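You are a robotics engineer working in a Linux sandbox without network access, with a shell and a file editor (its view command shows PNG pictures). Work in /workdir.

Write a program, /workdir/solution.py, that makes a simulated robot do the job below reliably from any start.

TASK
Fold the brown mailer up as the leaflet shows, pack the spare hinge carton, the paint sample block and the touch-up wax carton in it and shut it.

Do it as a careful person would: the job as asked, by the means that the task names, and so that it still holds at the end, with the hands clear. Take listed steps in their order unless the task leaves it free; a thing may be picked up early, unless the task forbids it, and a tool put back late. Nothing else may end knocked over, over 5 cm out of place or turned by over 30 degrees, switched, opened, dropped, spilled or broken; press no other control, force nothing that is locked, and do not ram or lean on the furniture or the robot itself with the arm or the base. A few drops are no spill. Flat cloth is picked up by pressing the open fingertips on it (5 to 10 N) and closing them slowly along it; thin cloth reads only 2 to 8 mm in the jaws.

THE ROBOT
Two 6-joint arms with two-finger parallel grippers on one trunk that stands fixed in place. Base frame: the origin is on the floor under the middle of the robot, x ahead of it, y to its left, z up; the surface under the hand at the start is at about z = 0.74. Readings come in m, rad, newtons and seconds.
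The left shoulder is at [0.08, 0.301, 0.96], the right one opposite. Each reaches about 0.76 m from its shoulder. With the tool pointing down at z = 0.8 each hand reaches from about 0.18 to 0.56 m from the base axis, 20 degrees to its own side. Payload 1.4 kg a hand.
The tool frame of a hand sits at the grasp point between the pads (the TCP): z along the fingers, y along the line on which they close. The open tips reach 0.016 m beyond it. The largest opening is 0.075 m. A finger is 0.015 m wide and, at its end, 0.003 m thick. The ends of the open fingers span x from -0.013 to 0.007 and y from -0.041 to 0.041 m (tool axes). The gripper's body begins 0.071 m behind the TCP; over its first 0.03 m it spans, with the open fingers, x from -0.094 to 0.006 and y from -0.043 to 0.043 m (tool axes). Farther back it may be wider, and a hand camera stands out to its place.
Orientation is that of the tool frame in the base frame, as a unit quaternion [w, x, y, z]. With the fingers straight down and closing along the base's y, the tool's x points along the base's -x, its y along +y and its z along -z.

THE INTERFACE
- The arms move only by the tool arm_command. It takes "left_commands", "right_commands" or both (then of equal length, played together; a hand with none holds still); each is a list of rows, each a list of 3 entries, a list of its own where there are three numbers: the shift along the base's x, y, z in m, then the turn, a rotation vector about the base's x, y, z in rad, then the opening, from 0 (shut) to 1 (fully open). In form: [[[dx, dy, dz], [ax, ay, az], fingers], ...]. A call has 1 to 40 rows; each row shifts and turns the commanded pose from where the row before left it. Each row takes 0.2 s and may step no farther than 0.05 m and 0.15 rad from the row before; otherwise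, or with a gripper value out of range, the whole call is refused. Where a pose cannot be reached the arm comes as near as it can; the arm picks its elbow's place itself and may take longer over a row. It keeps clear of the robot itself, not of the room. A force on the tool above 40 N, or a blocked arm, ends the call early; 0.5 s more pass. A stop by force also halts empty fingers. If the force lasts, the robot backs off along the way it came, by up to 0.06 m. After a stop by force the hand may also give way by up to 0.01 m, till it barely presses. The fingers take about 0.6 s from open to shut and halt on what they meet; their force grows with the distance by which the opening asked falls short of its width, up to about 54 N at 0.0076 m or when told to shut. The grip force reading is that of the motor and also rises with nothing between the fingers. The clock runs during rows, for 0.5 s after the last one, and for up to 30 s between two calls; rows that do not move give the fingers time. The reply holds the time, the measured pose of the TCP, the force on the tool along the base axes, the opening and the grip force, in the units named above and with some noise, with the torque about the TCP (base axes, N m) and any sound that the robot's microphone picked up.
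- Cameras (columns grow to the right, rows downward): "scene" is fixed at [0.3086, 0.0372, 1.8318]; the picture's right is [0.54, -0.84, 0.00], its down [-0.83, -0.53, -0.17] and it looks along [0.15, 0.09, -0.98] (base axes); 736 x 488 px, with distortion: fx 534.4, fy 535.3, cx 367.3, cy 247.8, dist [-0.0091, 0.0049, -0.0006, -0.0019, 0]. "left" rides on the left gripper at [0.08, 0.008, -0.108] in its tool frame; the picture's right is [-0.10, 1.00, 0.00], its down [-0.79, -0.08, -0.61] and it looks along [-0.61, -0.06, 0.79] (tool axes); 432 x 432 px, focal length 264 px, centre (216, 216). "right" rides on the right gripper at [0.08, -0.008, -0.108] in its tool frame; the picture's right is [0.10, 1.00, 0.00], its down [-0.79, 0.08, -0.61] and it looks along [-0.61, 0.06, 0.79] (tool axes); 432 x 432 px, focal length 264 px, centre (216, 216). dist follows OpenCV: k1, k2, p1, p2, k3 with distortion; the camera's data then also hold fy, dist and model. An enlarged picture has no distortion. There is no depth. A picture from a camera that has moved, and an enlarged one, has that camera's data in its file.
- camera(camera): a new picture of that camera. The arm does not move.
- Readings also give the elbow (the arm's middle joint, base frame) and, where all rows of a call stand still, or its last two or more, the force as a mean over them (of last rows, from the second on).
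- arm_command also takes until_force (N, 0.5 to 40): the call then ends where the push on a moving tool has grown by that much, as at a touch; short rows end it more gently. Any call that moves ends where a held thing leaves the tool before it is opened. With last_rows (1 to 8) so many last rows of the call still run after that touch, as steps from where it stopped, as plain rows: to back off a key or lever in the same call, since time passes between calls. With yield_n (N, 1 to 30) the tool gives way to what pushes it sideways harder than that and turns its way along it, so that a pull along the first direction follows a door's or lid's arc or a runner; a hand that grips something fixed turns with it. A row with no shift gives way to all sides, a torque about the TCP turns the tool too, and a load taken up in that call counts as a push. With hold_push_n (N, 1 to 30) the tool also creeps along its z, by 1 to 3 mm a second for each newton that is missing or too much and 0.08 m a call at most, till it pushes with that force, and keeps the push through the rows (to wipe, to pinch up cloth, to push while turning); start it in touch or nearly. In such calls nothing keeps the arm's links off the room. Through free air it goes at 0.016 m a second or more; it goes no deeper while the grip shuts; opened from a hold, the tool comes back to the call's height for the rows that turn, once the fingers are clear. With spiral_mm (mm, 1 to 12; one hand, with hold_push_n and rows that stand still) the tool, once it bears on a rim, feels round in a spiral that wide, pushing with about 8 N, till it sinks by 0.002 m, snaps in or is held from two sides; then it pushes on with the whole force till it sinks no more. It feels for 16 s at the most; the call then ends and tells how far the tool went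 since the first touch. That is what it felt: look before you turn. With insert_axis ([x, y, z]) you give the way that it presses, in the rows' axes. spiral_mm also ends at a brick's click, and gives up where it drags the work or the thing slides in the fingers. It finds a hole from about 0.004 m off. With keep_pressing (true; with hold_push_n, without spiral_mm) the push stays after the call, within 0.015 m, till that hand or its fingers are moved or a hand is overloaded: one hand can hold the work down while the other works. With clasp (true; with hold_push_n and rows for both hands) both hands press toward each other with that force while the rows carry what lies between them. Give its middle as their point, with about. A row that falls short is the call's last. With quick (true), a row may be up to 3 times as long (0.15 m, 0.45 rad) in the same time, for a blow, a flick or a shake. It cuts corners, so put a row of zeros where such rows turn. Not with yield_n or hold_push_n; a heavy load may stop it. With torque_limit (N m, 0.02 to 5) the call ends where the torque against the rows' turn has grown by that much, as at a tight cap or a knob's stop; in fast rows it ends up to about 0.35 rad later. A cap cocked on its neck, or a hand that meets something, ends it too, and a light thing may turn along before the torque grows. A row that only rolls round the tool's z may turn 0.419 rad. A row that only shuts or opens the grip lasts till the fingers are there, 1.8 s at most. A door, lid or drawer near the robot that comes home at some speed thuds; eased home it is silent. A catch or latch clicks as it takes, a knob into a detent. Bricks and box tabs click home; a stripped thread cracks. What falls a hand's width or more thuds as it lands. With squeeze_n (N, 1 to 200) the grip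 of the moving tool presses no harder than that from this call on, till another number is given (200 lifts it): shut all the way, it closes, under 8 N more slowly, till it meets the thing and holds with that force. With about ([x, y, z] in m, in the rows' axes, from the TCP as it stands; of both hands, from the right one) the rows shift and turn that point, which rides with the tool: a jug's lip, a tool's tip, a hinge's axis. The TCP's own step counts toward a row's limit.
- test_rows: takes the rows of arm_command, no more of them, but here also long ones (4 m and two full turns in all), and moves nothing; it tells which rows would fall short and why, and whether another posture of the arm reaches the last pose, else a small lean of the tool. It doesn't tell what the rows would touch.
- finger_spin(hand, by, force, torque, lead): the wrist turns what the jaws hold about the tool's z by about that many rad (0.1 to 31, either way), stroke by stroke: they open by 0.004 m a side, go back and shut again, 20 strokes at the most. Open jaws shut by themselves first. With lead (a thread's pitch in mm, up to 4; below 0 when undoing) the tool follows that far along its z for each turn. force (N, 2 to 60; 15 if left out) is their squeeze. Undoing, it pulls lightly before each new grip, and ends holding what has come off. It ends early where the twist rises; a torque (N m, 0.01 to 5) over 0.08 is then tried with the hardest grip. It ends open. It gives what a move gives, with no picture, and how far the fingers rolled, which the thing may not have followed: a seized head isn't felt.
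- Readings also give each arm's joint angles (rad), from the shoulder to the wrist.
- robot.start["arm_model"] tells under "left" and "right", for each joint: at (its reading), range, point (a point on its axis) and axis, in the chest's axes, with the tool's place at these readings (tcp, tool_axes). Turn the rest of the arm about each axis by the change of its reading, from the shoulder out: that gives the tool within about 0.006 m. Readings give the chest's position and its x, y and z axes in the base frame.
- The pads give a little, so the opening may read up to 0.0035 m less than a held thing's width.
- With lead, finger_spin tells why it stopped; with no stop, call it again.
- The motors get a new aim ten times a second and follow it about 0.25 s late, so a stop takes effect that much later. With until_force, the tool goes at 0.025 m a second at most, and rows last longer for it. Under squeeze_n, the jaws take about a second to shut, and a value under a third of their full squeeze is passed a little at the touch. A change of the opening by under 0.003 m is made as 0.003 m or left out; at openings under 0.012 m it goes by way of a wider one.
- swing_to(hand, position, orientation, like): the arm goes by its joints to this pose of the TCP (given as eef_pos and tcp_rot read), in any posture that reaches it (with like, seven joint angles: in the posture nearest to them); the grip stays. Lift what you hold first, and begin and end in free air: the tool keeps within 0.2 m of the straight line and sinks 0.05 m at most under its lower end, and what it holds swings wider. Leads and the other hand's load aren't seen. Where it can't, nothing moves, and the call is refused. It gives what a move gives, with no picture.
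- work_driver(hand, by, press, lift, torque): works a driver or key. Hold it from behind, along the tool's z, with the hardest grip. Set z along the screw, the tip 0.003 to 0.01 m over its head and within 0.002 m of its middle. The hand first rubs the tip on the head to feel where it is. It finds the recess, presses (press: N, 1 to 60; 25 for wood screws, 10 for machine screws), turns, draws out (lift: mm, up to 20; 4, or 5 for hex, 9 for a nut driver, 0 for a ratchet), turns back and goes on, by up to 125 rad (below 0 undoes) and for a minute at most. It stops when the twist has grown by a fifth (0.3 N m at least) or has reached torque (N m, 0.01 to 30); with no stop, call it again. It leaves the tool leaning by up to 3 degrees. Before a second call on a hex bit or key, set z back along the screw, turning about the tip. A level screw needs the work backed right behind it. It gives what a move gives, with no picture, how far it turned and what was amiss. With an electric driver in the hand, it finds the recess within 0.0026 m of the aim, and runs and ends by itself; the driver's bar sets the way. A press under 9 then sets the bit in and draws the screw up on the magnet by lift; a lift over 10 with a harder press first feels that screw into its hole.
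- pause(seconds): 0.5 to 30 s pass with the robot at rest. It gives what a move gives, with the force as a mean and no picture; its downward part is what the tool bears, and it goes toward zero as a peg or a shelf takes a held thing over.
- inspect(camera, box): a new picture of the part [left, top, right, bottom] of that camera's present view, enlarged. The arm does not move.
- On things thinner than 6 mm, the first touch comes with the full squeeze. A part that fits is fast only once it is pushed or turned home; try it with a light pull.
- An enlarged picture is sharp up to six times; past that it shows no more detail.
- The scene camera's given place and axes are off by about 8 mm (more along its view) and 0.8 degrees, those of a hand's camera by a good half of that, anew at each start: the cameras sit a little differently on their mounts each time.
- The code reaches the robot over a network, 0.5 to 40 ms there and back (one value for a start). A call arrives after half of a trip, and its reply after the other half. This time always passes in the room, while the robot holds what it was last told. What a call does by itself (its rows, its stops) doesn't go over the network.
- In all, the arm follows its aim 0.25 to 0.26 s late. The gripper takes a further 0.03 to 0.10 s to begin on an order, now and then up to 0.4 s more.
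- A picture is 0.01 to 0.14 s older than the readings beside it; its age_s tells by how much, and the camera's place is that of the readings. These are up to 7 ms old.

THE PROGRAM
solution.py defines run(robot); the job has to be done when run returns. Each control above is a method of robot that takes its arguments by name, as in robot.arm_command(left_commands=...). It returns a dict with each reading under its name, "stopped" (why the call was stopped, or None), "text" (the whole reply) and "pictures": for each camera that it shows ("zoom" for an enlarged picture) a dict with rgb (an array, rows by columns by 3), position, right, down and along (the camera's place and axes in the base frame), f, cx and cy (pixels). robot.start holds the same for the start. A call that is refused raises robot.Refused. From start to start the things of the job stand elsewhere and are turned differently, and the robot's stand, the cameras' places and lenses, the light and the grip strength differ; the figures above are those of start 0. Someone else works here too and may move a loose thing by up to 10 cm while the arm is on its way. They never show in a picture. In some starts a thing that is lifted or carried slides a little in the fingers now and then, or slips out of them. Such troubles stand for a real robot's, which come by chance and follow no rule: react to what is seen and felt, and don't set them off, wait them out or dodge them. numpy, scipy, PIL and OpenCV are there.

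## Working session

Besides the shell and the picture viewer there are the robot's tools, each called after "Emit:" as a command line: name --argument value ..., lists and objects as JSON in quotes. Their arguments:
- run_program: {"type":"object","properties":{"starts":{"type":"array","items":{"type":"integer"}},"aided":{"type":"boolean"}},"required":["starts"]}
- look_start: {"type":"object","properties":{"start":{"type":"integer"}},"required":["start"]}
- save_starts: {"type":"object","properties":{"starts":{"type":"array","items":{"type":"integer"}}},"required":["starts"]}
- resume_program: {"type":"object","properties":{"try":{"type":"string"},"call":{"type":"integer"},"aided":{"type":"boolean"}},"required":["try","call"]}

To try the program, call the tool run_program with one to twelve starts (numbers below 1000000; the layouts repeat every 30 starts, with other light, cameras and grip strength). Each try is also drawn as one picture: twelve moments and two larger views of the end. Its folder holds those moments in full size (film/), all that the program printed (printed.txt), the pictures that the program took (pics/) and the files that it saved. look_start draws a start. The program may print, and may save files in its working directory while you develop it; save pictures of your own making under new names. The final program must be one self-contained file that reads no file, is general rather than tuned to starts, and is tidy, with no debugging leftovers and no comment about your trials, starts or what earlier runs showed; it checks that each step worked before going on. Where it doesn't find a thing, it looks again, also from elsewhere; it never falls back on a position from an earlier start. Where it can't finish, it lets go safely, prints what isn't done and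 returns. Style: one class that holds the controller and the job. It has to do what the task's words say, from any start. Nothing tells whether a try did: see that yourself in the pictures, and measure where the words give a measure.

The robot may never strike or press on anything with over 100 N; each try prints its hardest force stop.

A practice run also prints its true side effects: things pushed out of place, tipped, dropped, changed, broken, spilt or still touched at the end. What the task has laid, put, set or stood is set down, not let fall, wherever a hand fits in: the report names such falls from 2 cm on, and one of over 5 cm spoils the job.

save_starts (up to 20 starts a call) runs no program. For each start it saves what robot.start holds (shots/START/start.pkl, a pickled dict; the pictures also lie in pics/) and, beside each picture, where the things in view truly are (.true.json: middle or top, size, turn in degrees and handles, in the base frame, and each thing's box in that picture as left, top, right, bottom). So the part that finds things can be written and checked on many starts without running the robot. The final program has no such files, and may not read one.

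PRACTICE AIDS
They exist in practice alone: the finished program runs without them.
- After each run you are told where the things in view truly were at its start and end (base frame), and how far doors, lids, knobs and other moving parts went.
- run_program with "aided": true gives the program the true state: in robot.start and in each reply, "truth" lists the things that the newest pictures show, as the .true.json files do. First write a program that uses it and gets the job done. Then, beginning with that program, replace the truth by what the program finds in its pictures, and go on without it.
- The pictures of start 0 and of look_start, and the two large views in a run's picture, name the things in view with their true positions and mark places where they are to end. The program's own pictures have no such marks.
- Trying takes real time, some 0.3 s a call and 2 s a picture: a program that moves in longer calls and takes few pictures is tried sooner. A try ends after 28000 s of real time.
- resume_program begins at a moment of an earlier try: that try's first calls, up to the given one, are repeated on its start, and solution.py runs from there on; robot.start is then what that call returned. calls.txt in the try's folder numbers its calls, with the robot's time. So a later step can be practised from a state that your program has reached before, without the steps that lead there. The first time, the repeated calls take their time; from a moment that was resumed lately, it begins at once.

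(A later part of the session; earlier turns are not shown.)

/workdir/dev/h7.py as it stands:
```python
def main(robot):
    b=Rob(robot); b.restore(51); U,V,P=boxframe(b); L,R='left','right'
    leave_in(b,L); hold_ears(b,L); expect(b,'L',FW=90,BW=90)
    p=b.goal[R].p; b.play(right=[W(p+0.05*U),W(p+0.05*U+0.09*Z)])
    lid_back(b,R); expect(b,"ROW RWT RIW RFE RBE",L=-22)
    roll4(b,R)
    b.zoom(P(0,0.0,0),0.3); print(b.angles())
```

```bash
cd /workdir; ls; ls dev; wc dev/lib.py dev/prims.py dev/h7.py solution.py
```

```text
dev
pics
runs
shots
solution.py
start0
dry.py
e1.py
e2.py
e3.py
e4.py
e5.py
e6.py
e7.py
e8.py
e9.py
f1.py
f2.py
g1.py
g2.py
g3.py
g4.py
g5.py
g6.py
g7.py
g8.py
geo.py
h1.py
h2.py
h3.py
h4.py
h5.py
h6.py
h7.py
lib.py
mk.sh
mont.py
plot.py
prims.py
util.py
  170   685  9972 dev/lib.py
  333   917 18599 dev/prims.py
    7    20   333 dev/h7.py
  510  1622 28904 solution.py
 1020  3244 57808 total
```

```bash
cd /workdir; cat dev/lib.py
```

```text
import numpy as np, cv2, json, pickle, math
from scipy.spatial.transform import Rotation as Rot
np.set_printoptions(precision=4,suppress=True,linewidth=200)
def rv(v): return Rot.from_rotvec(v).as_matrix()
def lg(R): return Rot.from_matrix(R).as_rotvec()
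def qm(q): return Rot.from_quat([q[1],q[2],q[3],q[0]]).as_matrix()
def unit(v):
    v=np.asarray(v,float); return v/np.linalg.norm(v)
def frame(z,x=None,y=None):
    z=unit(z)
    if x is not None:
        x=unit(np.asarray(x,float)-z*(z@np.asarray(x,float))); y=np.cross(z,x)
    else:
        y=unit(np.asarray(y,float)-z*(z@np.asarray(y,float))); x=np.cross(y,z)
    return np.stack([x,y,z],1)
DOWN=frame([0,0,-1],x=[-1,0,0])
D=np.radians
class Halt(Exception): pass
class Arm:
    def __init__(s,m,chest=(0,0,0.96)):
        s.idx=[0,1,3,4,5,6]
        s.at=np.array(m['at'])[s.idx]; s.rng=np.array(m['range'])[s.idx]
        s.pt=np.array(m['point'])[s.idx]+chest; s.ax=np.array([unit(a) for a in np.array(m['axis'])[s.idx]])
        s.tcp=np.array(m['tcp'])+chest; s.R=Rot.from_matrix(np.array(m['tool_axes']).T).as_matrix()
    def fk(s,q):
        R=np.eye(3); t=np.zeros(3); P=[];A=[]
        for i in range(6):
            p=R@s.pt[i]+t; a=R@s.ax[i]; P.append(p);A.append(a)
            Q=cv2.Rodrigues(a*(q[i]-s.at[i]))[0]; R=Q@R; t=Q@(t-p)+p
        return R@s.tcp+t,R@s.R,np.array(P),np.array(A)
    def ik(s,p,R,q=None,n=60):
        q=np.array(s.at if q is None else q,float)
        for _ in range(n):
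            p0,R0,P,A=s.fk(q); e=np.r_[p-p0,0.2*cv2.Rodrigues(R@R0.T)[0].ravel()]
            if np.linalg.norm(e)<1e-4: break
            J=np.r_[np.cross(A,p0-P).T,0.2*A.T]
            d=np.linalg.solve(J.T@J+1e-4*np.eye(6),J.T@e); d*=min(1,0.4/np.abs(d).max())
            q=np.clip(q+d,s.rng[:,0],s.rng[:,1])
        return q,np.linalg.norm(e)
class Bot:
    def __init__(s,robot):
        s.robot=robot; s.r=robot.start; s.T={}; s.take(robot.start)
        s.cmd={h:s.pose(h) for h in('left','right')}
        s.g={h:min(1,s.r[h+'_gripper_width']/0.075) for h in('left','right')}
    def take(s,r):
        if 'left_eef_pos' in r: s.r=r
        s.seen=set()
        for t in r.get('truth') or []: s.T[t['name'].replace('brown mailer ','')]=t; s.seen.add(t['name'].replace('brown mailer ',''))
        return r
    def pose(s,h): return np.array(s.r[h+'_eef_pos']),qm(s.r[h+'_tcp_rot'])
    def force(s,h): return np.array(s.r.get(h+'_mean force',s.r[h+'_wrist_force']))
    def angles(s):
        ab=lambda n:''.join(w[0] for w in n.split()).upper()
        m=s.T.get('brown mailer',{})
        return ' '.join(f"{ab(n)}={t['now']:.{0 if t['now']>9 else 1}f}" for n,t in sorted(s.T.items()) if 'now' in t and n in s.seen and abs(t['now'])>0.25)+" @%d,%d,%d/%d"%(*(1000*np.array(m['centre'])).round(),m['yaw'])+(f" t{m['tilt']}" if m['tilt'] else '')
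    def go(s,left=None,right=None,v=0.03,w=0.12,hold=0,log=None,**kw):
        """each path: list of (pos,R,grip), None keeps"""
        paths={h:p if isinstance(p,list) else [p] for h,p in(('left',left),('right',right)) if p is not None}
        n=max(len(p) for p in paths.values()); rows={h:[] for h in paths}
        for i in range(n):
            seg={}
            for h,p in paths.items():
                a,b,g=p[i] if i<len(p) else (None,None,None)
                p0,R0=s.cmd[h]; a=p0 if a is None else np.array(a,float); b=R0 if b is None else b
                seg[h]=(a-p0,lg(b@R0.T),s.g[h] if g is None else g); s.cmd[h]=(a,b); s.g[h]=seg[h][2]
            k=max(1,max(math.ceil(max(np.linalg.norm(d)/v,np.linalg.norm(r)/w)-1e-6) for d,r,g in seg.values()))
            for h,(d,r,g) in seg.items(): rows[h]+=[[(np.round(d*(j+1)/k,4)-np.round(d*j/k,4)).tolist(),(np.round(r*(j+1)/k,4)-np.round(r*j/k,4)).tolist(),float(g)] for j in range(k)]
        for h in rows: rows[h]+=[[[0,0,0],[0,0,0],float(s.g[h])]]*hold
        N=len(next(iter(rows.values())))
        for i in range(0,N,40):
            r=s.take(s.robot.arm_command(**{h+'_commands':x[i:i+40] for h,x in rows.items()},**kw))
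            odd={k:x for k,x in r.items() if isinstance(x,str) and k not in('text','stopped')}
            if odd: print('NOTE',odd)
            if r['stopped'] or any('reach' in k for k in odd):
                print('STOP',r['stopped'])
                if 'until_force' not in kw: raise Halt()
                for h in rows: s.cmd[h]=s.pose(h)
                break
        if log is not None:
            print(log,'t=%.1f'%r['time'],*[f"{h[0]}: p{s.pose(h)[0]} e{np.round(1000*(s.pose(h)[0]-s.cmd[h][0]),1)} a{np.round(np.degrees(lg(s.pose(h)[1]@s.cmd[h][1].T)),1)} F{s.force(h)} w{r[h+'_gripper_width']}" for h in rows],s.angles() if s.T else '')
        return r
    def cam(s,c):
        return s.take(s.robot.camera(camera=c))['pictures'][c]
    def zoom(s,X,half=0.15,c='scene',pic=None):
        p=pic or s.__dict__.get('scene') or s.cam('scene')
        if c=='scene': s.scene=p
        d=np.array(X)-p['position']; z=d@p['along']; u=p['cx']+p['f']*(d@p['right'])/z; v=p['cy']+p['f']*(d@p['down'])/z; k=p['f']*half/z
        H,W=p['rgb'].shape[:2]
        return s.take(s.robot.inspect(camera=c,box=[int(max(0,u-k)),int(max(0,v-k)),int(min(W,u+k)),int(min(H,v+k))]))['pictures']['zoom']
KP=np.array([80,80,80,10,10,10.]); DB=np.array([0.006,0.02,0.016,0.013,0.011,0.010])
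Z=np.array([0,0,1.]); TIP=0.016
def model(robot):
    if 'arm_model' in robot.start: return robot.start['arm_model']
    return pickle.load(open('/workdir/shots/0/start.pkl','rb'))['arm_model']
class W:
    """way point of the finger tips"""
    def __init__(s,p=None,R=None,g=None,F=(0,0,0),n=None): s.p,s.R,s.g,s.F,s.n=p,R,g,np.array(F,float),n
class Rob(Bot):
    def __init__(s,robot):
        super().__init__(robot); s.A={h:Arm(model(robot)[h]) for h in('left','right')}
        s.q={h:s.joints(h) for h in s.A}; s.fr={h:np.zeros(6) for h in s.A}
        s.goal={h:W(s.tip(h),s.pose(h)[1],s.g[h]) for h in s.A}; s.off={h:np.zeros(3) for h in s.A}
        s.snaps={}; s.mem={}
    def restore(s,run):
        import glob
        ss=pickle.load(open(glob.glob('/workdir/runs/%03d_*/snaps.pkl'%run)[0],'rb'))
        t=s.robot.start['time']; key=max(k for k in ss if k<=t+0.02); print('resume at',t,key)
        s.snaps={k:v for k,v in ss.items() if k<=key}; T=s.T
        s.__dict__.update(ss[key]); s.T.update(T)
        s.goal={h:W(*w) for h,w in s.goal.items()}
    def snap(s):
        import copy
        return copy.deepcopy({'q':s.q,'fr':s.fr,'cmd':s.cmd,'g':s.g,'off':s.off,'T':s.T,'mem':s.mem,'goal':{h:(w.p,w.R,w.g,w.F) for h,w in s.goal.items()}})
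    def joints(s,h): return np.array(s.r[h+'_joint angles'])[s.A[h].idx]
    def tip(s,h): p,R=s.pose(h); return p+TIP*R[:,2]
    def play(s,left=None,right=None,v=0.025,w=0.1,hold=0,log=None,**kw):
        paths={h:p if isinstance(p,list) else [p] for h,p in(('left',left),('right',right)) if p is not None}
        pts={h:[] for h in paths}
        for i in range(max(len(p) for p in paths.values())):
            seg={}; k=1
            for h,p in paths.items():
                a=s.goal[h]; b=p[i] if i<len(p) else a
                b=W(a.p if b.p is None else np.array(b.p,float),a.R if b.R is None else b.R,a.g if b.g is None else b.g,b.F,b.n if i<len(p) else None)
                seg[h]=(a,b,lg(b.R@a.R.T)); s.goal[h]=b
                k=max(k,b.n or math.ceil(max(np.linalg.norm(b.p-a.p)/v,np.linalg.norm(seg[h][2])/w)-1e-6))
            for h,(a,b,r) in seg.items():
                for t in np.arange(1,k+1)/k: pts[h].append((a.p+t*(b.p-a.p),rv(t*r)@a.R,b.g,a.F+t*(b.F-a.F)))
        cm={}; qs={h:[] for h in pts}
        for h in pts:
            A=s.A[h]; cm[h]=[]; worst=0; tight=(9,0)
            for p,R,g,F in pts[h]:
                p=p+s.off[h]
                q,e=A.ik(p-TIP*R[:,2],R,s.q[h])
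                if e>worst: worst=e; bad=(q,p,R[:,2])
                s.fr[h]=np.clip(s.fr[h]+(q-s.q[h])/0.002,-1,1); s.q[h]=q; qs[h].append((q,g))
                _,_,P,Ax=A.fk(q); c=p+R@[0.088,0,-0.136]
                if max(c[0]-0.195,c[2]-0.9)<0 or p[0]<0.23: tight=min(tight,(-1,round(c[0],3)))
                qc=q+DB*s.fr[h]+(np.cross(Ax,p-P)@F)/KP
                mg=np.minimum(qc-A.rng[:,0],A.rng[:,1]-qc); tight=min(tight,(round(mg.min(),2),int(mg.argmin())))
                qc=np.clip(qc,A.rng[:,0]+0.003,A.rng[:,1]-0.003)
                cm[h].append(A.fk(qc)[:2]+(g,))
            if tight[0]<0.06: print('IKtight',log,h,*tight)
            if worst>0.003: print('IK',log,h,round(worst,3),*bad); raise Halt()
        if hasattr(s,'check'): s.check(s,qs,log)
        r=s.go(**cm,v=0.049,w=0.149,hold=hold,**kw)
        s.snaps[r['time']]=s.snap(); pickle.dump(s.snaps,open('snaps.pkl','wb'))
        if log is not None: log='%s[%.1f]'%(log,r['time'])
        if log is not None:
            print(log,*[f"{h[0]}: e{np.round(1000*(s.tip(h)-s.goal[h].p-s.off[h])).astype(int)} F{s.force(h).round().astype(int)}"+(f" w{r[h+'_gripper_width']*1000:.1f}" if s.g[h]<0.3 and r[h+'_gripper_width']>0.001 else '') for h in pts],s.angles() if s.T else '')
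        return r

def run(robot):
    try: main(robot)
    except Halt: print('halted')

def boxframe(b):
    m=b.T['brown mailer']; a=D(m['yaw']); U=np.array([np.cos(a),np.sin(a),0]); V=np.array([-np.sin(a),np.cos(a),0]); C=np.array(m['centre'][:2]+[0.74])
    return U,V,(lambda u,v,z: C+u*U+v*V+z*Z)
def lean(d,a,x):
    return frame(-Z*np.cos(D(a))-unit(d)*np.sin(D(a)),x=x)
def shift_item(b,h,name,to):
    t=b.T[name]; a=D(t['yaw']); x=np.array([np.cos(a),np.sin(a),0]); base=np.array([0.06,0.3 if h=='left' else -0.3,0])
    c=np.array(t['centre'][:2]+[0.745])
    if x@(base-c)<0: x=-x
    R=frame(-Z,x=x); to=np.array([*to,0.745])
    b.play(**{h:[W(c+0.05*Z,R,1)]}); b.play(**{h:[W(c),W(g=0,n=6)]},v=0.01,squeeze_n=8,log='grip')
    b.play(**{h:[W(c+0.012*Z),W(to+0.012*Z),W(to),W(g=1,n=4),W(to+0.08*Z)]},v=0.015,log='put')

def expect(b,skip='',**ang):
    b.mem['skip']=skip; b.mem.setdefault('ang',{}).update(ang)
```

```bash
cd /workdir; cat dev/prims.py; cat dev/h7.py
```

```text
def other(h): return 'left' if h=='right' else 'right'
def natural(h,d):
    """tool x square to d, on the robot's side"""
    x=np.cross(Z,d); return x if x[0]<0 else -x
def slant(h,d,a,psi=None):
    x=natural(h,d); psi=np.clip(a-55,0,20) if psi is None else psi
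    return rv(np.cross(d,x)*D(psi))@lean(d,a,x)
def press(b,h,p,R,f,up=0.03,side=np.zeros(3)):
    b.play(**{h:[W(p+up*Z,R,0)]},v=0.04,w=0.14)
    b.play(**{h:[W(p),W(F=-f*Z+side,n=3)]},v=0.015,log='hold')
def rise(b,h,dz=0.04,d=np.zeros(3)):
    p=b.goal[h].p
    b.play(**{h:[W(n=3),W(p+dz*Z),W(p+dz*Z+d)]},v=0.03)
def polar(d,a):
    c,s=np.cos(D(a)),np.sin(D(a)); return c*d+s*Z,c*Z-s*d
def edge_lift(b,h,H,d,L,N,top,tau,la=12,ti=-15,ya=-12,v=0.003):
    x=natural(h,d); c=-x
    R=rv(np.cross(c,-d)*D(ya))@rv(np.cross(c,-Z)*D(ti))@lean(d,la,x)
    o=R@np.array([-0.006 if ti>0 else 0.004,0.0375*np.sign(R[:,1]@d),0])
    Q=lambda p,F=(0,0,0),n=None: W(p-o,R,1,F=F,n=n)
    b.play(**{h:[Q(H+(L+0.018)*d+0.04*Z)]},v=0.04,w=0.14)
    b.play(**{h:[Q(H+(L+0.016)*d),W(F=-3*Z,n=3)]},v=0.012,hold=3)
    z0=(b.tip(h)-b.goal[h].p)[2]; H=H+z0*Z
    b.play(**{h:[Q(H+L*d,-2.5*Z-3*d,4),W(F=-N*d-2.5*Z,n=4),W(F=-N*d-2.5*Z,n=2),Q(H+L*d+0.002*Z,-N*d,2)]},v=0.005,log='in z0=%.1f'%(z0*1000))
    for a0,a1 in((0,top/3),(top/3,2*top/3),(2*top/3,top)):
        ws=[]
        for al in np.linspace(a0,a1,4)[1:]:
            r,t=polar(d,al); ws.append(Q(H+0.004*Z+L*r,-N*r+tau/L*min(1,al/18)*t))
        b.play(**{h:ws},v=v,hold=1,log='a%d'%a1)
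    p=b.goal[h].p
    b.play(**{h:[W(n=4),W(p+0.02*d),W(p+(0.035+L*(1-np.cos(D(top))))*d+0.01*Z)]},v=0.02,hold=1,log='off')
def arc(h,H,d,path,tau,N=0):
    """path: (angle, radius, lean)"""
    ws=[]
    for (a0,r0,l0),(a1,r1,l1) in zip(path,path[1:]):
        for k in np.linspace(0,1,int(abs(a1-a0)//12)+3)[1:]:
            a,rad=a0+k*(a1-a0),r0+k*(r1-r0); r,t=polar(d,a); T=tau/rad*min(1,a/18)
            ws.append(W(H+rad*r-0.004*t,slant(h,d,l0+k*(l1-l0)),0,F=T*t-(N+(0.8*T if r1<r0-0.01 else 0))*r))
    return ws
def sweep(b,h,H,d,path,tau,N=0,v=0.012,log='sweep',hold=2):
    b.play(**{h:arc(h,H,d,path,tau,N)},v=v,hold=hold,log=log)
def unfold(h,H,d,r,l0,l1):
    ws=[]
    for k in np.linspace(0,1,7):
        a=138-k*62; e,t=polar(d,a)
        ws.append(W(H+r*e-0.004*t,slant(h,d,l0+k*(l1-l0)),0,F=0.3/r*max(0,(a-85)/55)*t,n=3))
    return ws+[W(H+r*Z+0.06*d,n=4)]
def under(b,h,H,d,L,la=55,deep=0.013):
    R=slant(h,d,la)
    b.play(**{h:[W(H+(L+0.02)*d+0.04*Z,R,0)]},v=0.04,w=0.14)
    b.play(**{h:[W(H+(L+0.02)*d+0.003*Z),W(F=-2*Z,n=2),W(H+(L-deep)*d+0.003*Z,F=-2*Z-1.5*d)]},v=0.01,hold=1,log='under')
def away(b,h,y=0.33):
    s=1 if h=='left' else -1
    p=b.goal[h].p
    b.play(**{h:[W(n=2),W([p[0],p[1],max(p[2],0.86)]),W([0.36,s*y,0.90],DOWN)]},v=0.04,w=0.14)
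def swing(b,h,p,R,g=None):
    A=b.A[h]; q0=b.q[h]
    sols=[A.ik(np.array(p)-TIP*R[:,2],R,np.r_[q0[:5],r]) for r in(q0[5],1.5,-1.5)]
    q,e=min(sols,key=lambda x:round(x[1],3))
    if e>0.003: print('IKswing',h,e,q,p); raise Halt()
    n=int(np.abs(q-q0).max()/0.3)+1; ws=[]
    for k in np.arange(1,n+1)/n:
        a,Rk=A.fk(q0+k*(q-q0))[:2]; ws.append(W(a+TIP*Rk[:,2],Rk,g))
    b.play(**{h:ws},v=0.04,w=0.14)
def carry(b,h,to,yaw,sx,u0=0.045,la=10):
    U,V,P=boxframe(b); c=P(0,0,0); a=(yaw-b.T['brown mailer']['yaw']+180)%360-180
    s=-1 if h=='left' else 1
    R=lean(-V,6,sx*U); p=P(s*u0,-0.066,0.042)
    swing(b,h,p+0.07*Z,R,0.5)
    b.play(**{h:[W(p),W(g=0,n=6)]},v=0.015,squeeze_n=15,log='pinch')
    to=np.array([*to,0.74])
    b.play(**{h:[W(c+k*(to-c)+rv(Z*D(a*k))@(p-c),rv(Z*D(a*k))@R) for k in np.linspace(0,1,7)[1:]]},v=0.015,w=0.08,hold=2,log='carried')
    p=b.goal[h].p
    b.play(**{h:[W(g=0.5,n=4),W(p+0.07*Z)]},v=0.02,log='free')
def hold_in(b,h,u=-0.05,v=-0.005,f=15):
    U,V,P=boxframe(b); s=1 if h=='left' else -1
    R=rv(-s*V*D(15))@lean(-V,22,-V)
    press(b,h,P(s*u,v,0.003),R,f,up=0.10)
def ear(b,h,sv,z=0.022,rad=0.04,la=40):
    """sv: -1 front, +1 back"""
    U,V,P=boxframe(b); s=-1 if h=='left' else 1; d=s*U; n=-sv*V
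    H=P(s*0.100,sv*0.067,z)
    def Q(a,off,T,psi):
        c,k=np.cos(D(a)),np.sin(D(a)); r=c*d+k*n; t=c*n-k*d
        return W(H+rad*r-off*t,slant(h,d,la,psi),0,F=T*t-0.4*T*Z)
    psi=(lambda a:10+a*10/140) if sv<0 else (lambda a:a*25/140)
    w=Q(0,0.032,0,psi(0))
    b.play(**{h:[W(w.p+0.06*d+0.07*Z,w.R,0),W(w.p+0.05*d),w]},v=0.03,w=0.14)
    b.play(**{h:[Q(a,0.006,0.1/rad*min(1,a/20),psi(a)) for a in range(0,91,15)]},v=0.008,hold=1,log='ear90')
    b.play(**{h:[Q(a,0.005,0.1/rad,psi(a)) for a in range(105,136,15)]+[Q(145,0.005,4,psi(145))]},v=0.008,hold=2,log='ear140')
    b.take(b.robot.pause(seconds=10))
    w=Q(80,0.012,0,psi(80))
    b.play(**{h:[Q(120,0.005,1,psi(120)),Q(100,0.005,0.5,psi(100)),w,W(w.p+0.05*d+0.02*Z)]},v=0.012,hold=1,log='earoff')
def att(d,a,back):
    """lean toward d by a, then tip the hand toward the robot by back"""
    x=natural(None,d)
    return rv(np.cross(Z,x)*D(back))@lean(d,a,x)
def side_under(b,h,v0=-0.02):
    U,V,P=boxframe(b); s=-1 if h=='left' else 1; d=s*U; o=other(h)
    R=lean(-V,6,-d); p=P(-s*0.04,-0.071,0.042)
    swing(b,o,p+0.07*Z,R,0.6)
    b.play(**{o:[W(p),W(g=0,n=6)]},v=0.015,squeeze_n=15,log='pinch')
    b.play(**{o:[W(P(-s*0.04,-0.0615,0.042)),W(P(-s*0.04,-0.058,0.075))]},v=0.01,hold=2,log='up')
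    b.cam(h)
    under(b,h,P(s*0.1032,v0,0),d,0.1345,deep=0.02)
    b.cam(h)
    b.play(**{o:[W(P(-s*0.04,-0.0615,0.046)),W(g=0.5,n=4),W(p+0.07*Z)]},v=0.015,log='down')
    hold_in(b,o,u=-0.04,f=18)
def side_roll(b,h,v0=-0.02):
    U,V,P=boxframe(b); s=-1 if h=='left' else 1; d=s*U
    H=P(s*0.1032,v0,0.0015)
    def Q(H,a,rad,la,back,T,g=0):
        r,t=polar(d,a); R=att(d,la,back)
        return W(H+rad*r-0.004*t+0.0375*g*d,R,g,F=T*t)
    b.play(**{h:[Q(H,a,0.112,55,a/9,2*min(1,a/18)) for a in range(6,91,12)]},v=0.012,hold=2,log='wall90')
    b.cam(h)
    T=P(s*0.1015,v0,0.067)
    b.play(**{h:[Q(T,a,0.042,55-(a-90)*55/70,10+(a-90)/14,2+(a-90)/25) for a in range(100,161,10)]},v=0.008,hold=2,log='over')
    b.cam(h)
    b.play(**{h:[Q(T,160,0.042,0,15,5,g) for g in np.linspace(0.1,0.9,9)]},v=0.008,hold=2,log='open')
    b.cam(h)
    R=att(d,0,15)
    G=lambda ui,z,w,F: W(P(s*(ui+w/2),v0,z),R,w/0.075,F=F)
    b.play(**{h:[G(0.063,0.055,0.0675,-5*Z),G(0.066,0.05,0.05,-5*Z),G(0.07,0.035,0.042,-5*Z)]},v=0.005,hold=2,log='down')
    b.cam(h)
    r=b.play(**{h:[G(0.08,0.025,0.028,-4*Z),G(0.088,0.02,0.02,-3*Z),G(0.0985,0.02,0,-3*Z)]},v=0.004,hold=5,log='pinch',squeeze_n=30)
    print(r['text'][-300:])
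    b.cam(h)
    b.play(**{h:[W(g=0.5,n=4),W(P(s*0.0985,v0-0.02,0.12))]},v=0.015,log='free')
def wall_up(b,h,sv):
    U,V,P=boxframe(b); s=-1 if h=='left' else 1; d=s*U
    R=slant(h,d,45,10) if sv>0 else att(d,30,0)
    Q=lambda v,F=0,u=0.08,z=0.045: W(P(s*u,sv*v,z),R,0,F=-sv*F*V)
    if sv>0: b.play(**{h:[Q(0.02,u=0.22,z=0.11),Q(0.12,u=0.2),Q(0.12)]},v=0.03,w=0.14)
    else: b.play(**{h:[Q(0.02,u=0.2,z=0.14),Q(0.11,z=0.1,u=0.1),Q(0.11)]},v=0.03,w=0.14)
    b.play(**{h:[Q(0.085),Q(0.068,2.5)]},v=0.008,hold=2,log='wallup')
    b.play(**{h:[Q(0.074,0.5),Q(0.085)]},v=0.003)
    b.play(**{h:[Q(0.12),Q(0.12,u=0.2),Q(0.02,u=0.22,z=0.11)] if sv>0 else [Q(0.11),Q(0.11,z=0.12)]},v=0.03,log='walloff')
def roll(b,h,v0=-0.015):
    U,V,P=boxframe(b); s=-1 if h=='left' else 1; d=s*U
    R=att(d,0,15)
    G=lambda ui,z,w,F=(0,0,0): W(P(s*(ui+w/2),v0,z),R,w/0.075,F=F)
    b.play(**{h:[G(0.17,0.13,0.07),G(0.16,0.085,0.07)]},v=0.03,w=0.14)
    b.play(**{h:[G(0.10,0.09,0.07,-1.5*d-1*Z),G(0.07,0.085,0.07,-1.5*d-3*Z)]},v=0.008,hold=1,log='over')
    b.play(**{h:[G(0.063,0.068,0.07,-1*d-4*Z),G(0.063,0.055,0.065,-5*Z),G(0.064,0.048,0.05,-5*Z)]},v=0.005,hold=2,log='down')
    b.cam(h)
    b.play(**{h:[G(0.07,0.035,0.042,-5*Z)]},v=0.004,hold=2,log='down2')
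    b.cam(h)
    r=b.play(**{h:[G(0.08,0.025,0.028,-4*Z),G(0.088,0.02,0.02,-3*Z),G(0.0985,0.02,0,-3*Z)]},v=0.004,hold=5,log='pinch',squeeze_n=30)
    print([l for l in r['text'].splitlines() if 'sound' in l or 'click' in l], [k for k in r if 'sound' in k])
    b.cam(h)
    b.play(**{h:[W(g=0.5,n=4),W(P(s*0.0985,v0-0.02,0.12))]},v=0.015,log='free')
def roll2(b,h,v0=-0.005,back=28):
    U,V,P=boxframe(b); s=-1 if h=='left' else 1; d=s*U
    def G(uo,z,w,la,F=(0,0,0)):
        "outer finger pad at uo,z"
        R=att(d,la,back); y=R[:,1]*np.sign(R[:,1]@d)
        return W(P(s*uo,v0,z)-y*w/2,R,w/0.075,F=F)
    b.play(**{h:[G(0.2,0.12,0.075,45),G(0.18,0.04,0.075,45)]},v=0.03,w=0.14)
    b.play(**{h:[G(0.13,0.047,0.075,45,-2*d),G(0.105,0.052,0.07,45,-4*d)]},v=0.008,hold=1,log='wall')
    b.cam(h)
    b.play(**{h:[G(0.105,0.055,0.05,35,-4*d),G(0.105,0.055,0.042,15,-3*d-4*Z),G(0.105,0.05,0.04,5,-3*d-5*Z)]},v=0.005,w=0.06,hold=2,log='down')
    b.cam(h)
    b.play(**{h:[G(0.105,0.035,0.037,0,-2*d-6*Z)]},v=0.003,hold=2,log='down2')
    b.cam(h)
    r=b.play(**{h:[G(0.105,0.025,0.025,0,-5*Z),G(0.105,0.02,0.018,0,-3*Z),G(0.0985,0.02,0,0,-3*Z)]},v=0.003,hold=5,log='pinch',squeeze_n=30)
    print([l for l in r['text'].splitlines() if 'sound' in l or 'click' in l], [k for k in r if 'sound' in k])
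    b.cam(h)
    b.play(**{h:[W(g=0.5,n=4),W(P(s*0.0985,v0-0.04,0.12))]},v=0.015,log='free')
def trim(b,h,dirs,k=0.8):
    e=b.tip(h)-b.goal[h].p
    for t in dirs: b.off[h]=b.off[h]-k*(e@t)*t
def ear(b,h,sv,z=0.022,rad=0.04,la=40,top=142):
    """sv: -1 front, +1 back"""
    U,V,P=boxframe(b); s=-1 if h=='left' else 1; d=s*U; n=-sv*V
    H=P(s*0.100,sv*0.067,z)
    def Q(a,off,T):
        c,k=np.cos(D(a)),np.sin(D(a)); r=c*d+k*n; t=c*n-k*d
        return W(H+rad*r-off*t,slant(h,d,la,10+a*10/140 if sv<0 else a*25/140),0,F=T*t-0.4*T*Z)
    w=Q(0,0.032,0)
    b.play(**{h:[W(w.p+0.06*d+0.07*Z,w.R,0),W(w.p+0.05*d),w]},v=0.03,w=0.14)
    b.play(**{h:[Q(a,0.006,0.1/rad*min(1,a/20)) for a in range(0,91,15)]},v=0.008,hold=1,log='ear90')
    trim(b,h,[U,V])
    b.play(**{h:[Q(a,0.005,0.1/rad) for a in (105,120)]},v=0.008,hold=1,log='ear120')
    trim(b,h,[U,V])
    b.play(**{h:[Q(a,0.005,0.1/rad) for a in (130,top)]},v=0.008,hold=1,log='ear140')
    trim(b,h,[U,V])
    b.play(**{h:[Q(top,0.005,0.1/rad)]},v=0.008,hold=1,log='ear140')
    b.take(b.robot.pause(seconds=10))
    w=Q(80,0.012,0); b.off[h]=np.zeros(3)
    b.play(**{h:[Q(120,0.005,1),Q(100,0.005,0.5),w,W(w.p+0.05*d+0.02*Z)]},v=0.012,hold=1,log='earoff')
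    p=b.goal[h].p; b.play(**{h:W(p+0.07*Z)})
def hold_in(b,h,u=-0.05,v=-0.005,f=15):
    U,V,P=boxframe(b); s=1 if h=='left' else -1
    swing(b,h,P(s*u,v,0.11),att(-s*U,22,20),0)
    press(b,h,P(s*u,v,0.003),b.goal[h].R,f,up=0.03)
def prebend(b,h,v0=-0.015):
    U,V,P=boxframe(b); s=-1 if h=='left' else 1; d=s*U
    H=P(s*0.1032,v0,0.0015)
    def Q(a,T,off=0.004):
        r,t=polar(d,a); return W(H+0.112*r-off*t,att(d,55,a/9),0,F=T*t)
    b.play(**{h:[Q(a,2*min(1,a/18)) for a in range(6,91,12)]},v=0.012,hold=2,log='wall90')
    b.play(**{h:[Q(70,1),Q(50,0),Q(40,0,0.012)]},v=0.012,hold=2,log='back')
def hold_ears(b,h,f=14):
    U,V,P=boxframe(b); s=-1 if h=='left' else 1; d=s*U
    R=frame(-Z,x=d); R=rv(np.cross(Z,d)*D(8))@rv(np.cross(Z,-V)*D(0))@R
    swing(b,h,P(s*0.10,0,0.11),R,1)
    b.cam(h)
    b.play(**{h:[W(P(s*0.10,0,0.066)),W(P(s*0.10,0,0.064),F=-6*Z,n=3)]},v=0.008,hold=1,log='onears')
    b.cam(h)
    b.play(**{h:[W(P(s*0.10,0,0.06),g=g,F=-8*Z,n=1) for g in np.linspace(0.95,0.65,7)]+[W(F=-f*Z,n=3)]},v=0.008,hold=1,log='closed')
    b.cam(h)
def roll3(b,h,v0=-0.005,back=28):
    U,V,P=boxframe(b); s=-1 if h=='left' else 1; d=s*U
    H=P(s*0.1032,v0,0.0015)
    def Q(H,a,rad,la,bk,T,g=0,N=0):
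        r,t=polar(d,a); R=att(d,la,bk)
        return W(H+rad*r-0.004*t+0.0375*g*d,R,g,F=T*t-N*r)
    b.play(**{h:[Q(H,a,0.11,55,a/6,2*(a-48)/42,N=1.5*(a-48)/42) for a in range(48,91,7)]},v=0.012,hold=2,log='wall90')
    T=P(s*0.1015,v0,0.067)
    b.play(**{h:[Q(T,a,0.042,55-(a-90)*55/70,15+(a-90)*(back-15)/70,2+(a-90)/25) for a in range(100,161,10)]},v=0.008,hold=2,log='over')
    b.play(**{h:[Q(T,160,0.042,0,back,5,g) for g in np.linspace(0.1,0.9,9)]},v=0.008,hold=2,log='open')
    b.cam(h)
    R=att(d,0,back)
    G=lambda ui,z,w,F: W(P(s*(ui+w/2),v0,z),R,w/0.075,F=F)
    b.play(**{h:[G(0.063,0.055,0.0675,-5*Z),G(0.066,0.05,0.045,-5*Z),G(0.07,0.035,0.037,-5*Z)]},v=0.005,hold=2,log='down')
    b.cam(h)
    r=b.play(**{h:[G(0.08,0.025,0.026,-4*Z),G(0.088,0.02,0.018,-3*Z),G(0.0995,0.02,0,-3*Z)]},v=0.004,hold=5,log='pinch',squeeze_n=30)
    print([l for l in r['text'].splitlines() if 'sound' in l or 'click' in l], [k for k in r if 'sound' in k])
    b.cam(h)
    b.play(**{h:[W(g=0.5,n=4),W(P(s*0.0985,v0-0.04,0.12))]},v=0.015,log='free')
def hold_ear(b,h,f=12):
    U,V,P=boxframe(b); s=-1 if h=='left' else 1; d=s*U
    R=att(d,10,42)
    swing(b,h,P(s*0.106,0.01,0.10),R,0.6)
    b.play(**{h:[W(P(s*0.106,0.043,0.04)),W(g=0,n=6)]},v=0.012,squeeze_n=15,log='earpinch')
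    b.play(**{h:[W(P(s*0.10,0.028,0.034),F=-f*Z,n=6)]},v=0.008,hold=2,log='eardown')
    b.cam(h)
def roll4(b,h,a0=39,v0=-0.01,back=36,w=0.05):
    U,V,P=boxframe(b); s=-1 if h=='left' else 1; d=s*U
    H=P(s*0.1032,v0,0.0015); T=P(s*0.1015,v0,0.067)
    def Q(H,a,rad,la,bk,T,N=0):
        r,t=polar(d,a); R=att(d,la,bk); y=R[:,1]*np.sign(R[:,1]@d)
        return W(H+rad*r-0.004*t+y*w/2,R,w/0.075,F=T*t-N*r)
    def G(uo,z,w,la,F=(0,0,0)):
        R=att(d,la,back); y=R[:,1]*np.sign(R[:,1]@d)
        return W(P(s*uo,v0,z)-y*w/2,R,w/0.075,F=F)
    q=Q(H,a0-4,0.112,45,10,0)
    b.play(**{h:[W(q.p+0.05*d,q.R,q.g),q]},v=0.02)
    b.play(**{h:[Q(H,a,0.112,45,10+(a-a0)/3,2*(a-a0)/45,N=1.0*(a-a0)/45) for a in np.linspace(a0,90,7)]},v=0.012,hold=2,log='wall90')
    b.play(**{h:[Q(T,a,0.044,45-(a-90)/5,27+(a-90)*(back-27)/70,2+(a-90)/30) for a in range(100,161,10)]},v=0.008,hold=2,log='over')
    b.cam(h)
    b.play(**{h:[G(0.105,0.055,0.048,28,-4*d-2*Z),G(0.105,0.055,0.042,15,-3*d-4*Z),G(0.105,0.05,0.04,5,-3*d-5*Z)]},v=0.005,w=0.06,hold=2,log='down')
    b.cam(h)
    b.play(**{h:[G(0.105,0.035,0.037,0,-2*d-6*Z)]},v=0.003,hold=2,log='down2')
    r=b.play(**{h:[G(0.105,0.028,0.025,0,-5*Z),G(0.105,0.025,0.018,0,-3*Z),G(0.0995,0.025,0,0,-3*Z)]},v=0.003,hold=5,log='pinch',squeeze_n=20)
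    print([l for l in r['text'].splitlines() if 'sound' in l or 'click' in l], [k for k in r if 'sound' in k])
    b.cam(h)
    r=b.play(**{h:[W(F=-20*Z,n=4)]},hold=3,log='press')
    print([l for l in r['text'].splitlines() if 'sound' in l or 'click' in l], [k for k in r if 'sound' in k])
    b.play(**{h:[W(n=3),W(g=0.5,n=4)]},v=0.015,log='free')
    b.play(**{h:[W(P(s*0.0985,v0-0.05,0.12))]},v=0.015,log='free')
def back_up(b,h):
    U,V,P=boxframe(b); s=-1 if h=='left' else 1; d=s*U
    R=slant(h,d,42,10)
    Q=lambda v,F=0,u=0.085,z=0.04: W(P(s*u,v,z),R,0,F=-F*V)
    b.play(**{h:[Q(0.0,u=0.25,z=0.06),Q(0.115,u=0.23),Q(0.115)]},v=0.03,w=0.14)
    b.play(**{h:[Q(0.085),Q(0.069,2.5)]},v=0.008,hold=2,log='wallup')
    b.play(**{h:[Q(0.073,0.5),Q(0.083)]},v=0.003)
    b.play(**{h:[Q(0.11),Q(0.11,u=0.23),Q(0.0,u=0.25,z=0.06)]},v=0.03,log='walloff')
def hold_front(b,h,f=10):
    U,V,P=boxframe(b); s=-1 if h=='left' else 1; d=s*U
    R=rv(np.cross(Z,d)*D(16))@lean(-V,12,d)
    swing(b,h,P(s*0.065,-0.08,0.11),R,0.6)
    b.play(**{h:[W(P(s*0.065,-0.068,0.045)),W(g=0,n=6)]},v=0.015,squeeze_n=15,log='pinch')
    b.play(**{h:[W(P(s*0.065,-0.0615,0.045),rv(np.cross(Z,d)*D(16))@lean(-V,2,d),F=-f*Z,n=6)]},v=0.008,hold=2,log='front')
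def hold_in(b,h,u=-0.035,v=0.012,f=15):
    U,V,P=boxframe(b); s=1 if h=='left' else -1
    R=att(-s*U,12,30); p=P(s*u,v,0.003)
    swing(b,h,p-0.045*V+0.1*Z,R,0)
    b.play(**{h:[W(p+0.025*Z-0.006*V),W(p,n=3),W(F=-f*Z,n=3)]},v=0.02,log='hold')
def leave_in(b,h):
    U,V,P=boxframe(b); p=b.goal[h].p
    b.play(**{h:[W(n=3),W(p+0.025*Z-0.006*V),W(p-0.045*V+0.1*Z)]},v=0.02)
def fake(b,c,yaw):
    if type(b.robot).__name__=='Fake': b.T['brown mailer'].update(centre=[*c,0.741],yaw=yaw)
def square(b,h,to,yaw=-90,f=10):
    U,V,P=boxframe(b); c=P(0,0,0); a=(yaw-b.T['brown mailer']['yaw']+180)%360-180
    p,R=b.goal[h].p,b.goal[h].R; to=np.array([*to,0.74])
    b.play(**{h:[W(n=2)]+[W(c+k*(to-c)+rv(Z*D(a*k))@(p-c),rv(Z*D(a*k))@R) for k in np.linspace(0,1,4)[1:]]+[W(F=-f*Z,n=3)]},v=0.012,w=0.06,hold=1,log='square')
    fake(b,to[:2],yaw)
def hold_ears(b,h,f=18):
    U,V,P=boxframe(b); s=-1 if h=='left' else 1; d=s*U
    R=lean(d,43,-d)
    swing(b,h,P(s*0.16,-0.03,0.13),R,1)
    b.play(**{h:[W(P(s*0.085,0,0.10))]},v=0.02)
    b.cam(h)
    b.play(**{h:[W(P(s*0.085,0,0.068)),W(P(s*0.085,0,0.066),F=-7*Z,n=3)]},v=0.008,hold=1,log='onears')
    b.play(**{h:[W(P(s*0.085,0,0.062),g=g,F=-9*Z,n=1) for g in np.linspace(0.95,0.65,7)]+[W(F=-f*Z,n=3)]},v=0.008,hold=1,log='closed')
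    b.cam(h)
def lid_back(b,h,to=-55):
    U,V,P=boxframe(b); s=-1 if h=='left' else 1; d=s*U
    R=att(d,10,52); H=P(s*0.03,0.0615,0.066)
    def Q(a,off,T):
        r,t=polar(V,90+a); return W(H+0.095*r+off*t,R,0,F=-T*t)
    swing(b,h,Q(14,0.04,0).p,R,0)
    b.play(**{h:[Q(a,0.004,3*min(1,(15-a)/20)) for a in np.linspace(14,to,8)]},v=0.012,hold=2,log='lidback')
    b.play(**{h:[Q(-30,0.004,1),Q(-15,0.004,0),Q(14,0.03,0)]},v=0.02,hold=1,log='lidoff')
def snd(r):
    x=[l for l in r['text'].splitlines() if 'sound' in l or 'click' in l or 'hear' in l]
    if x: print(x,[k for k in r if 'sound' in k or 'hear' in k])
def roll4(b,h,a0=39,v0=-0.005,back=20,w=0.05):
    U,V,P=boxframe(b); s=-1 if h=='left' else 1; d=s*U
    H=P(s*0.1032,v0,0.0015); T=P(s*0.1015,v0,0.067)
    def Q(H,a,rad,la,bk,T,N=0):
        r,t=polar(d,a); R=att(d,la,bk); y=R[:,1]*np.sign(R[:,1]@d)
        return W(H+rad*r-0.004*t+y*w/2,R,w/0.075,F=T*t-N*r)
    def G(uo,z,w,la,F=(0,0,0)):
        R=att(d,la,back); y=R[:,1]*np.sign(R[:,1]@d)
        return W(P(s*uo,v0,z)-y*w/2,R,w/0.075,F=F)
    q=Q(H,a0-4,0.112,45,10,0)
    swing(b,h,q.p+0.05*d+0.08*Z,q.R,q.g)
    b.play(**{h:[W(q.p+0.05*d,q.R,q.g),q]},v=0.02)
    b.play(**{h:[Q(H,a,0.112,45,10,2*(a-a0)/45,N=1.0*(a-a0)/45) for a in np.linspace(a0,90,7)]},v=0.012,hold=2,log='wall90')
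    b.play(**{h:[Q(T,a,0.044,45-(a-90)/5,10+(a-90)*(back-10)/70,2+(a-90)/30) for a in range(100,161,10)]},v=0.008,hold=2,log='over')
    b.play(**{h:[G(0.105,0.055,0.048,28,-4*d-2*Z),G(0.105,0.055,0.042,15,-3*d-4*Z),G(0.105,0.05,0.04,5,-3*d-5*Z)]},v=0.005,w=0.06,hold=2,log='down')
    snd(b.play(**{h:[G(0.105,0.035,0.037,0,-2*d-6*Z)]},v=0.003,hold=2,log='down2'))
    snd(b.play(**{h:[G(0.105,0.03,0.025,0,-5*Z),G(0.105,0.03,0.018,0,-3*Z),G(0.0995,0.03,0,0,-3*Z)]},v=0.003,hold=5,log='pinch',squeeze_n=20))
    b.cam(h)
    snd(b.play(**{h:[W(F=-15*Z,n=4)]},hold=3,log='press'))
    b.play(**{h:[W(n=3),W(g=0.6,n=4)]},v=0.015,hold=2,log='free')
    b.cam(h)
def main(robot):
    b=Rob(robot); b.restore(51); U,V,P=boxframe(b); L,R='left','right'
    leave_in(b,L); hold_ears(b,L); expect(b,'L',FW=90,BW=90)
    p=b.goal[R].p; b.play(right=[W(p+0.05*U),W(p+0.05*U+0.09*Z)])
    lid_back(b,R); expect(b,"ROW RWT RIW RFE RBE",L=-22)
    roll4(b,R)
    b.zoom(P(0,0.0,0),0.3); print(b.angles())
```

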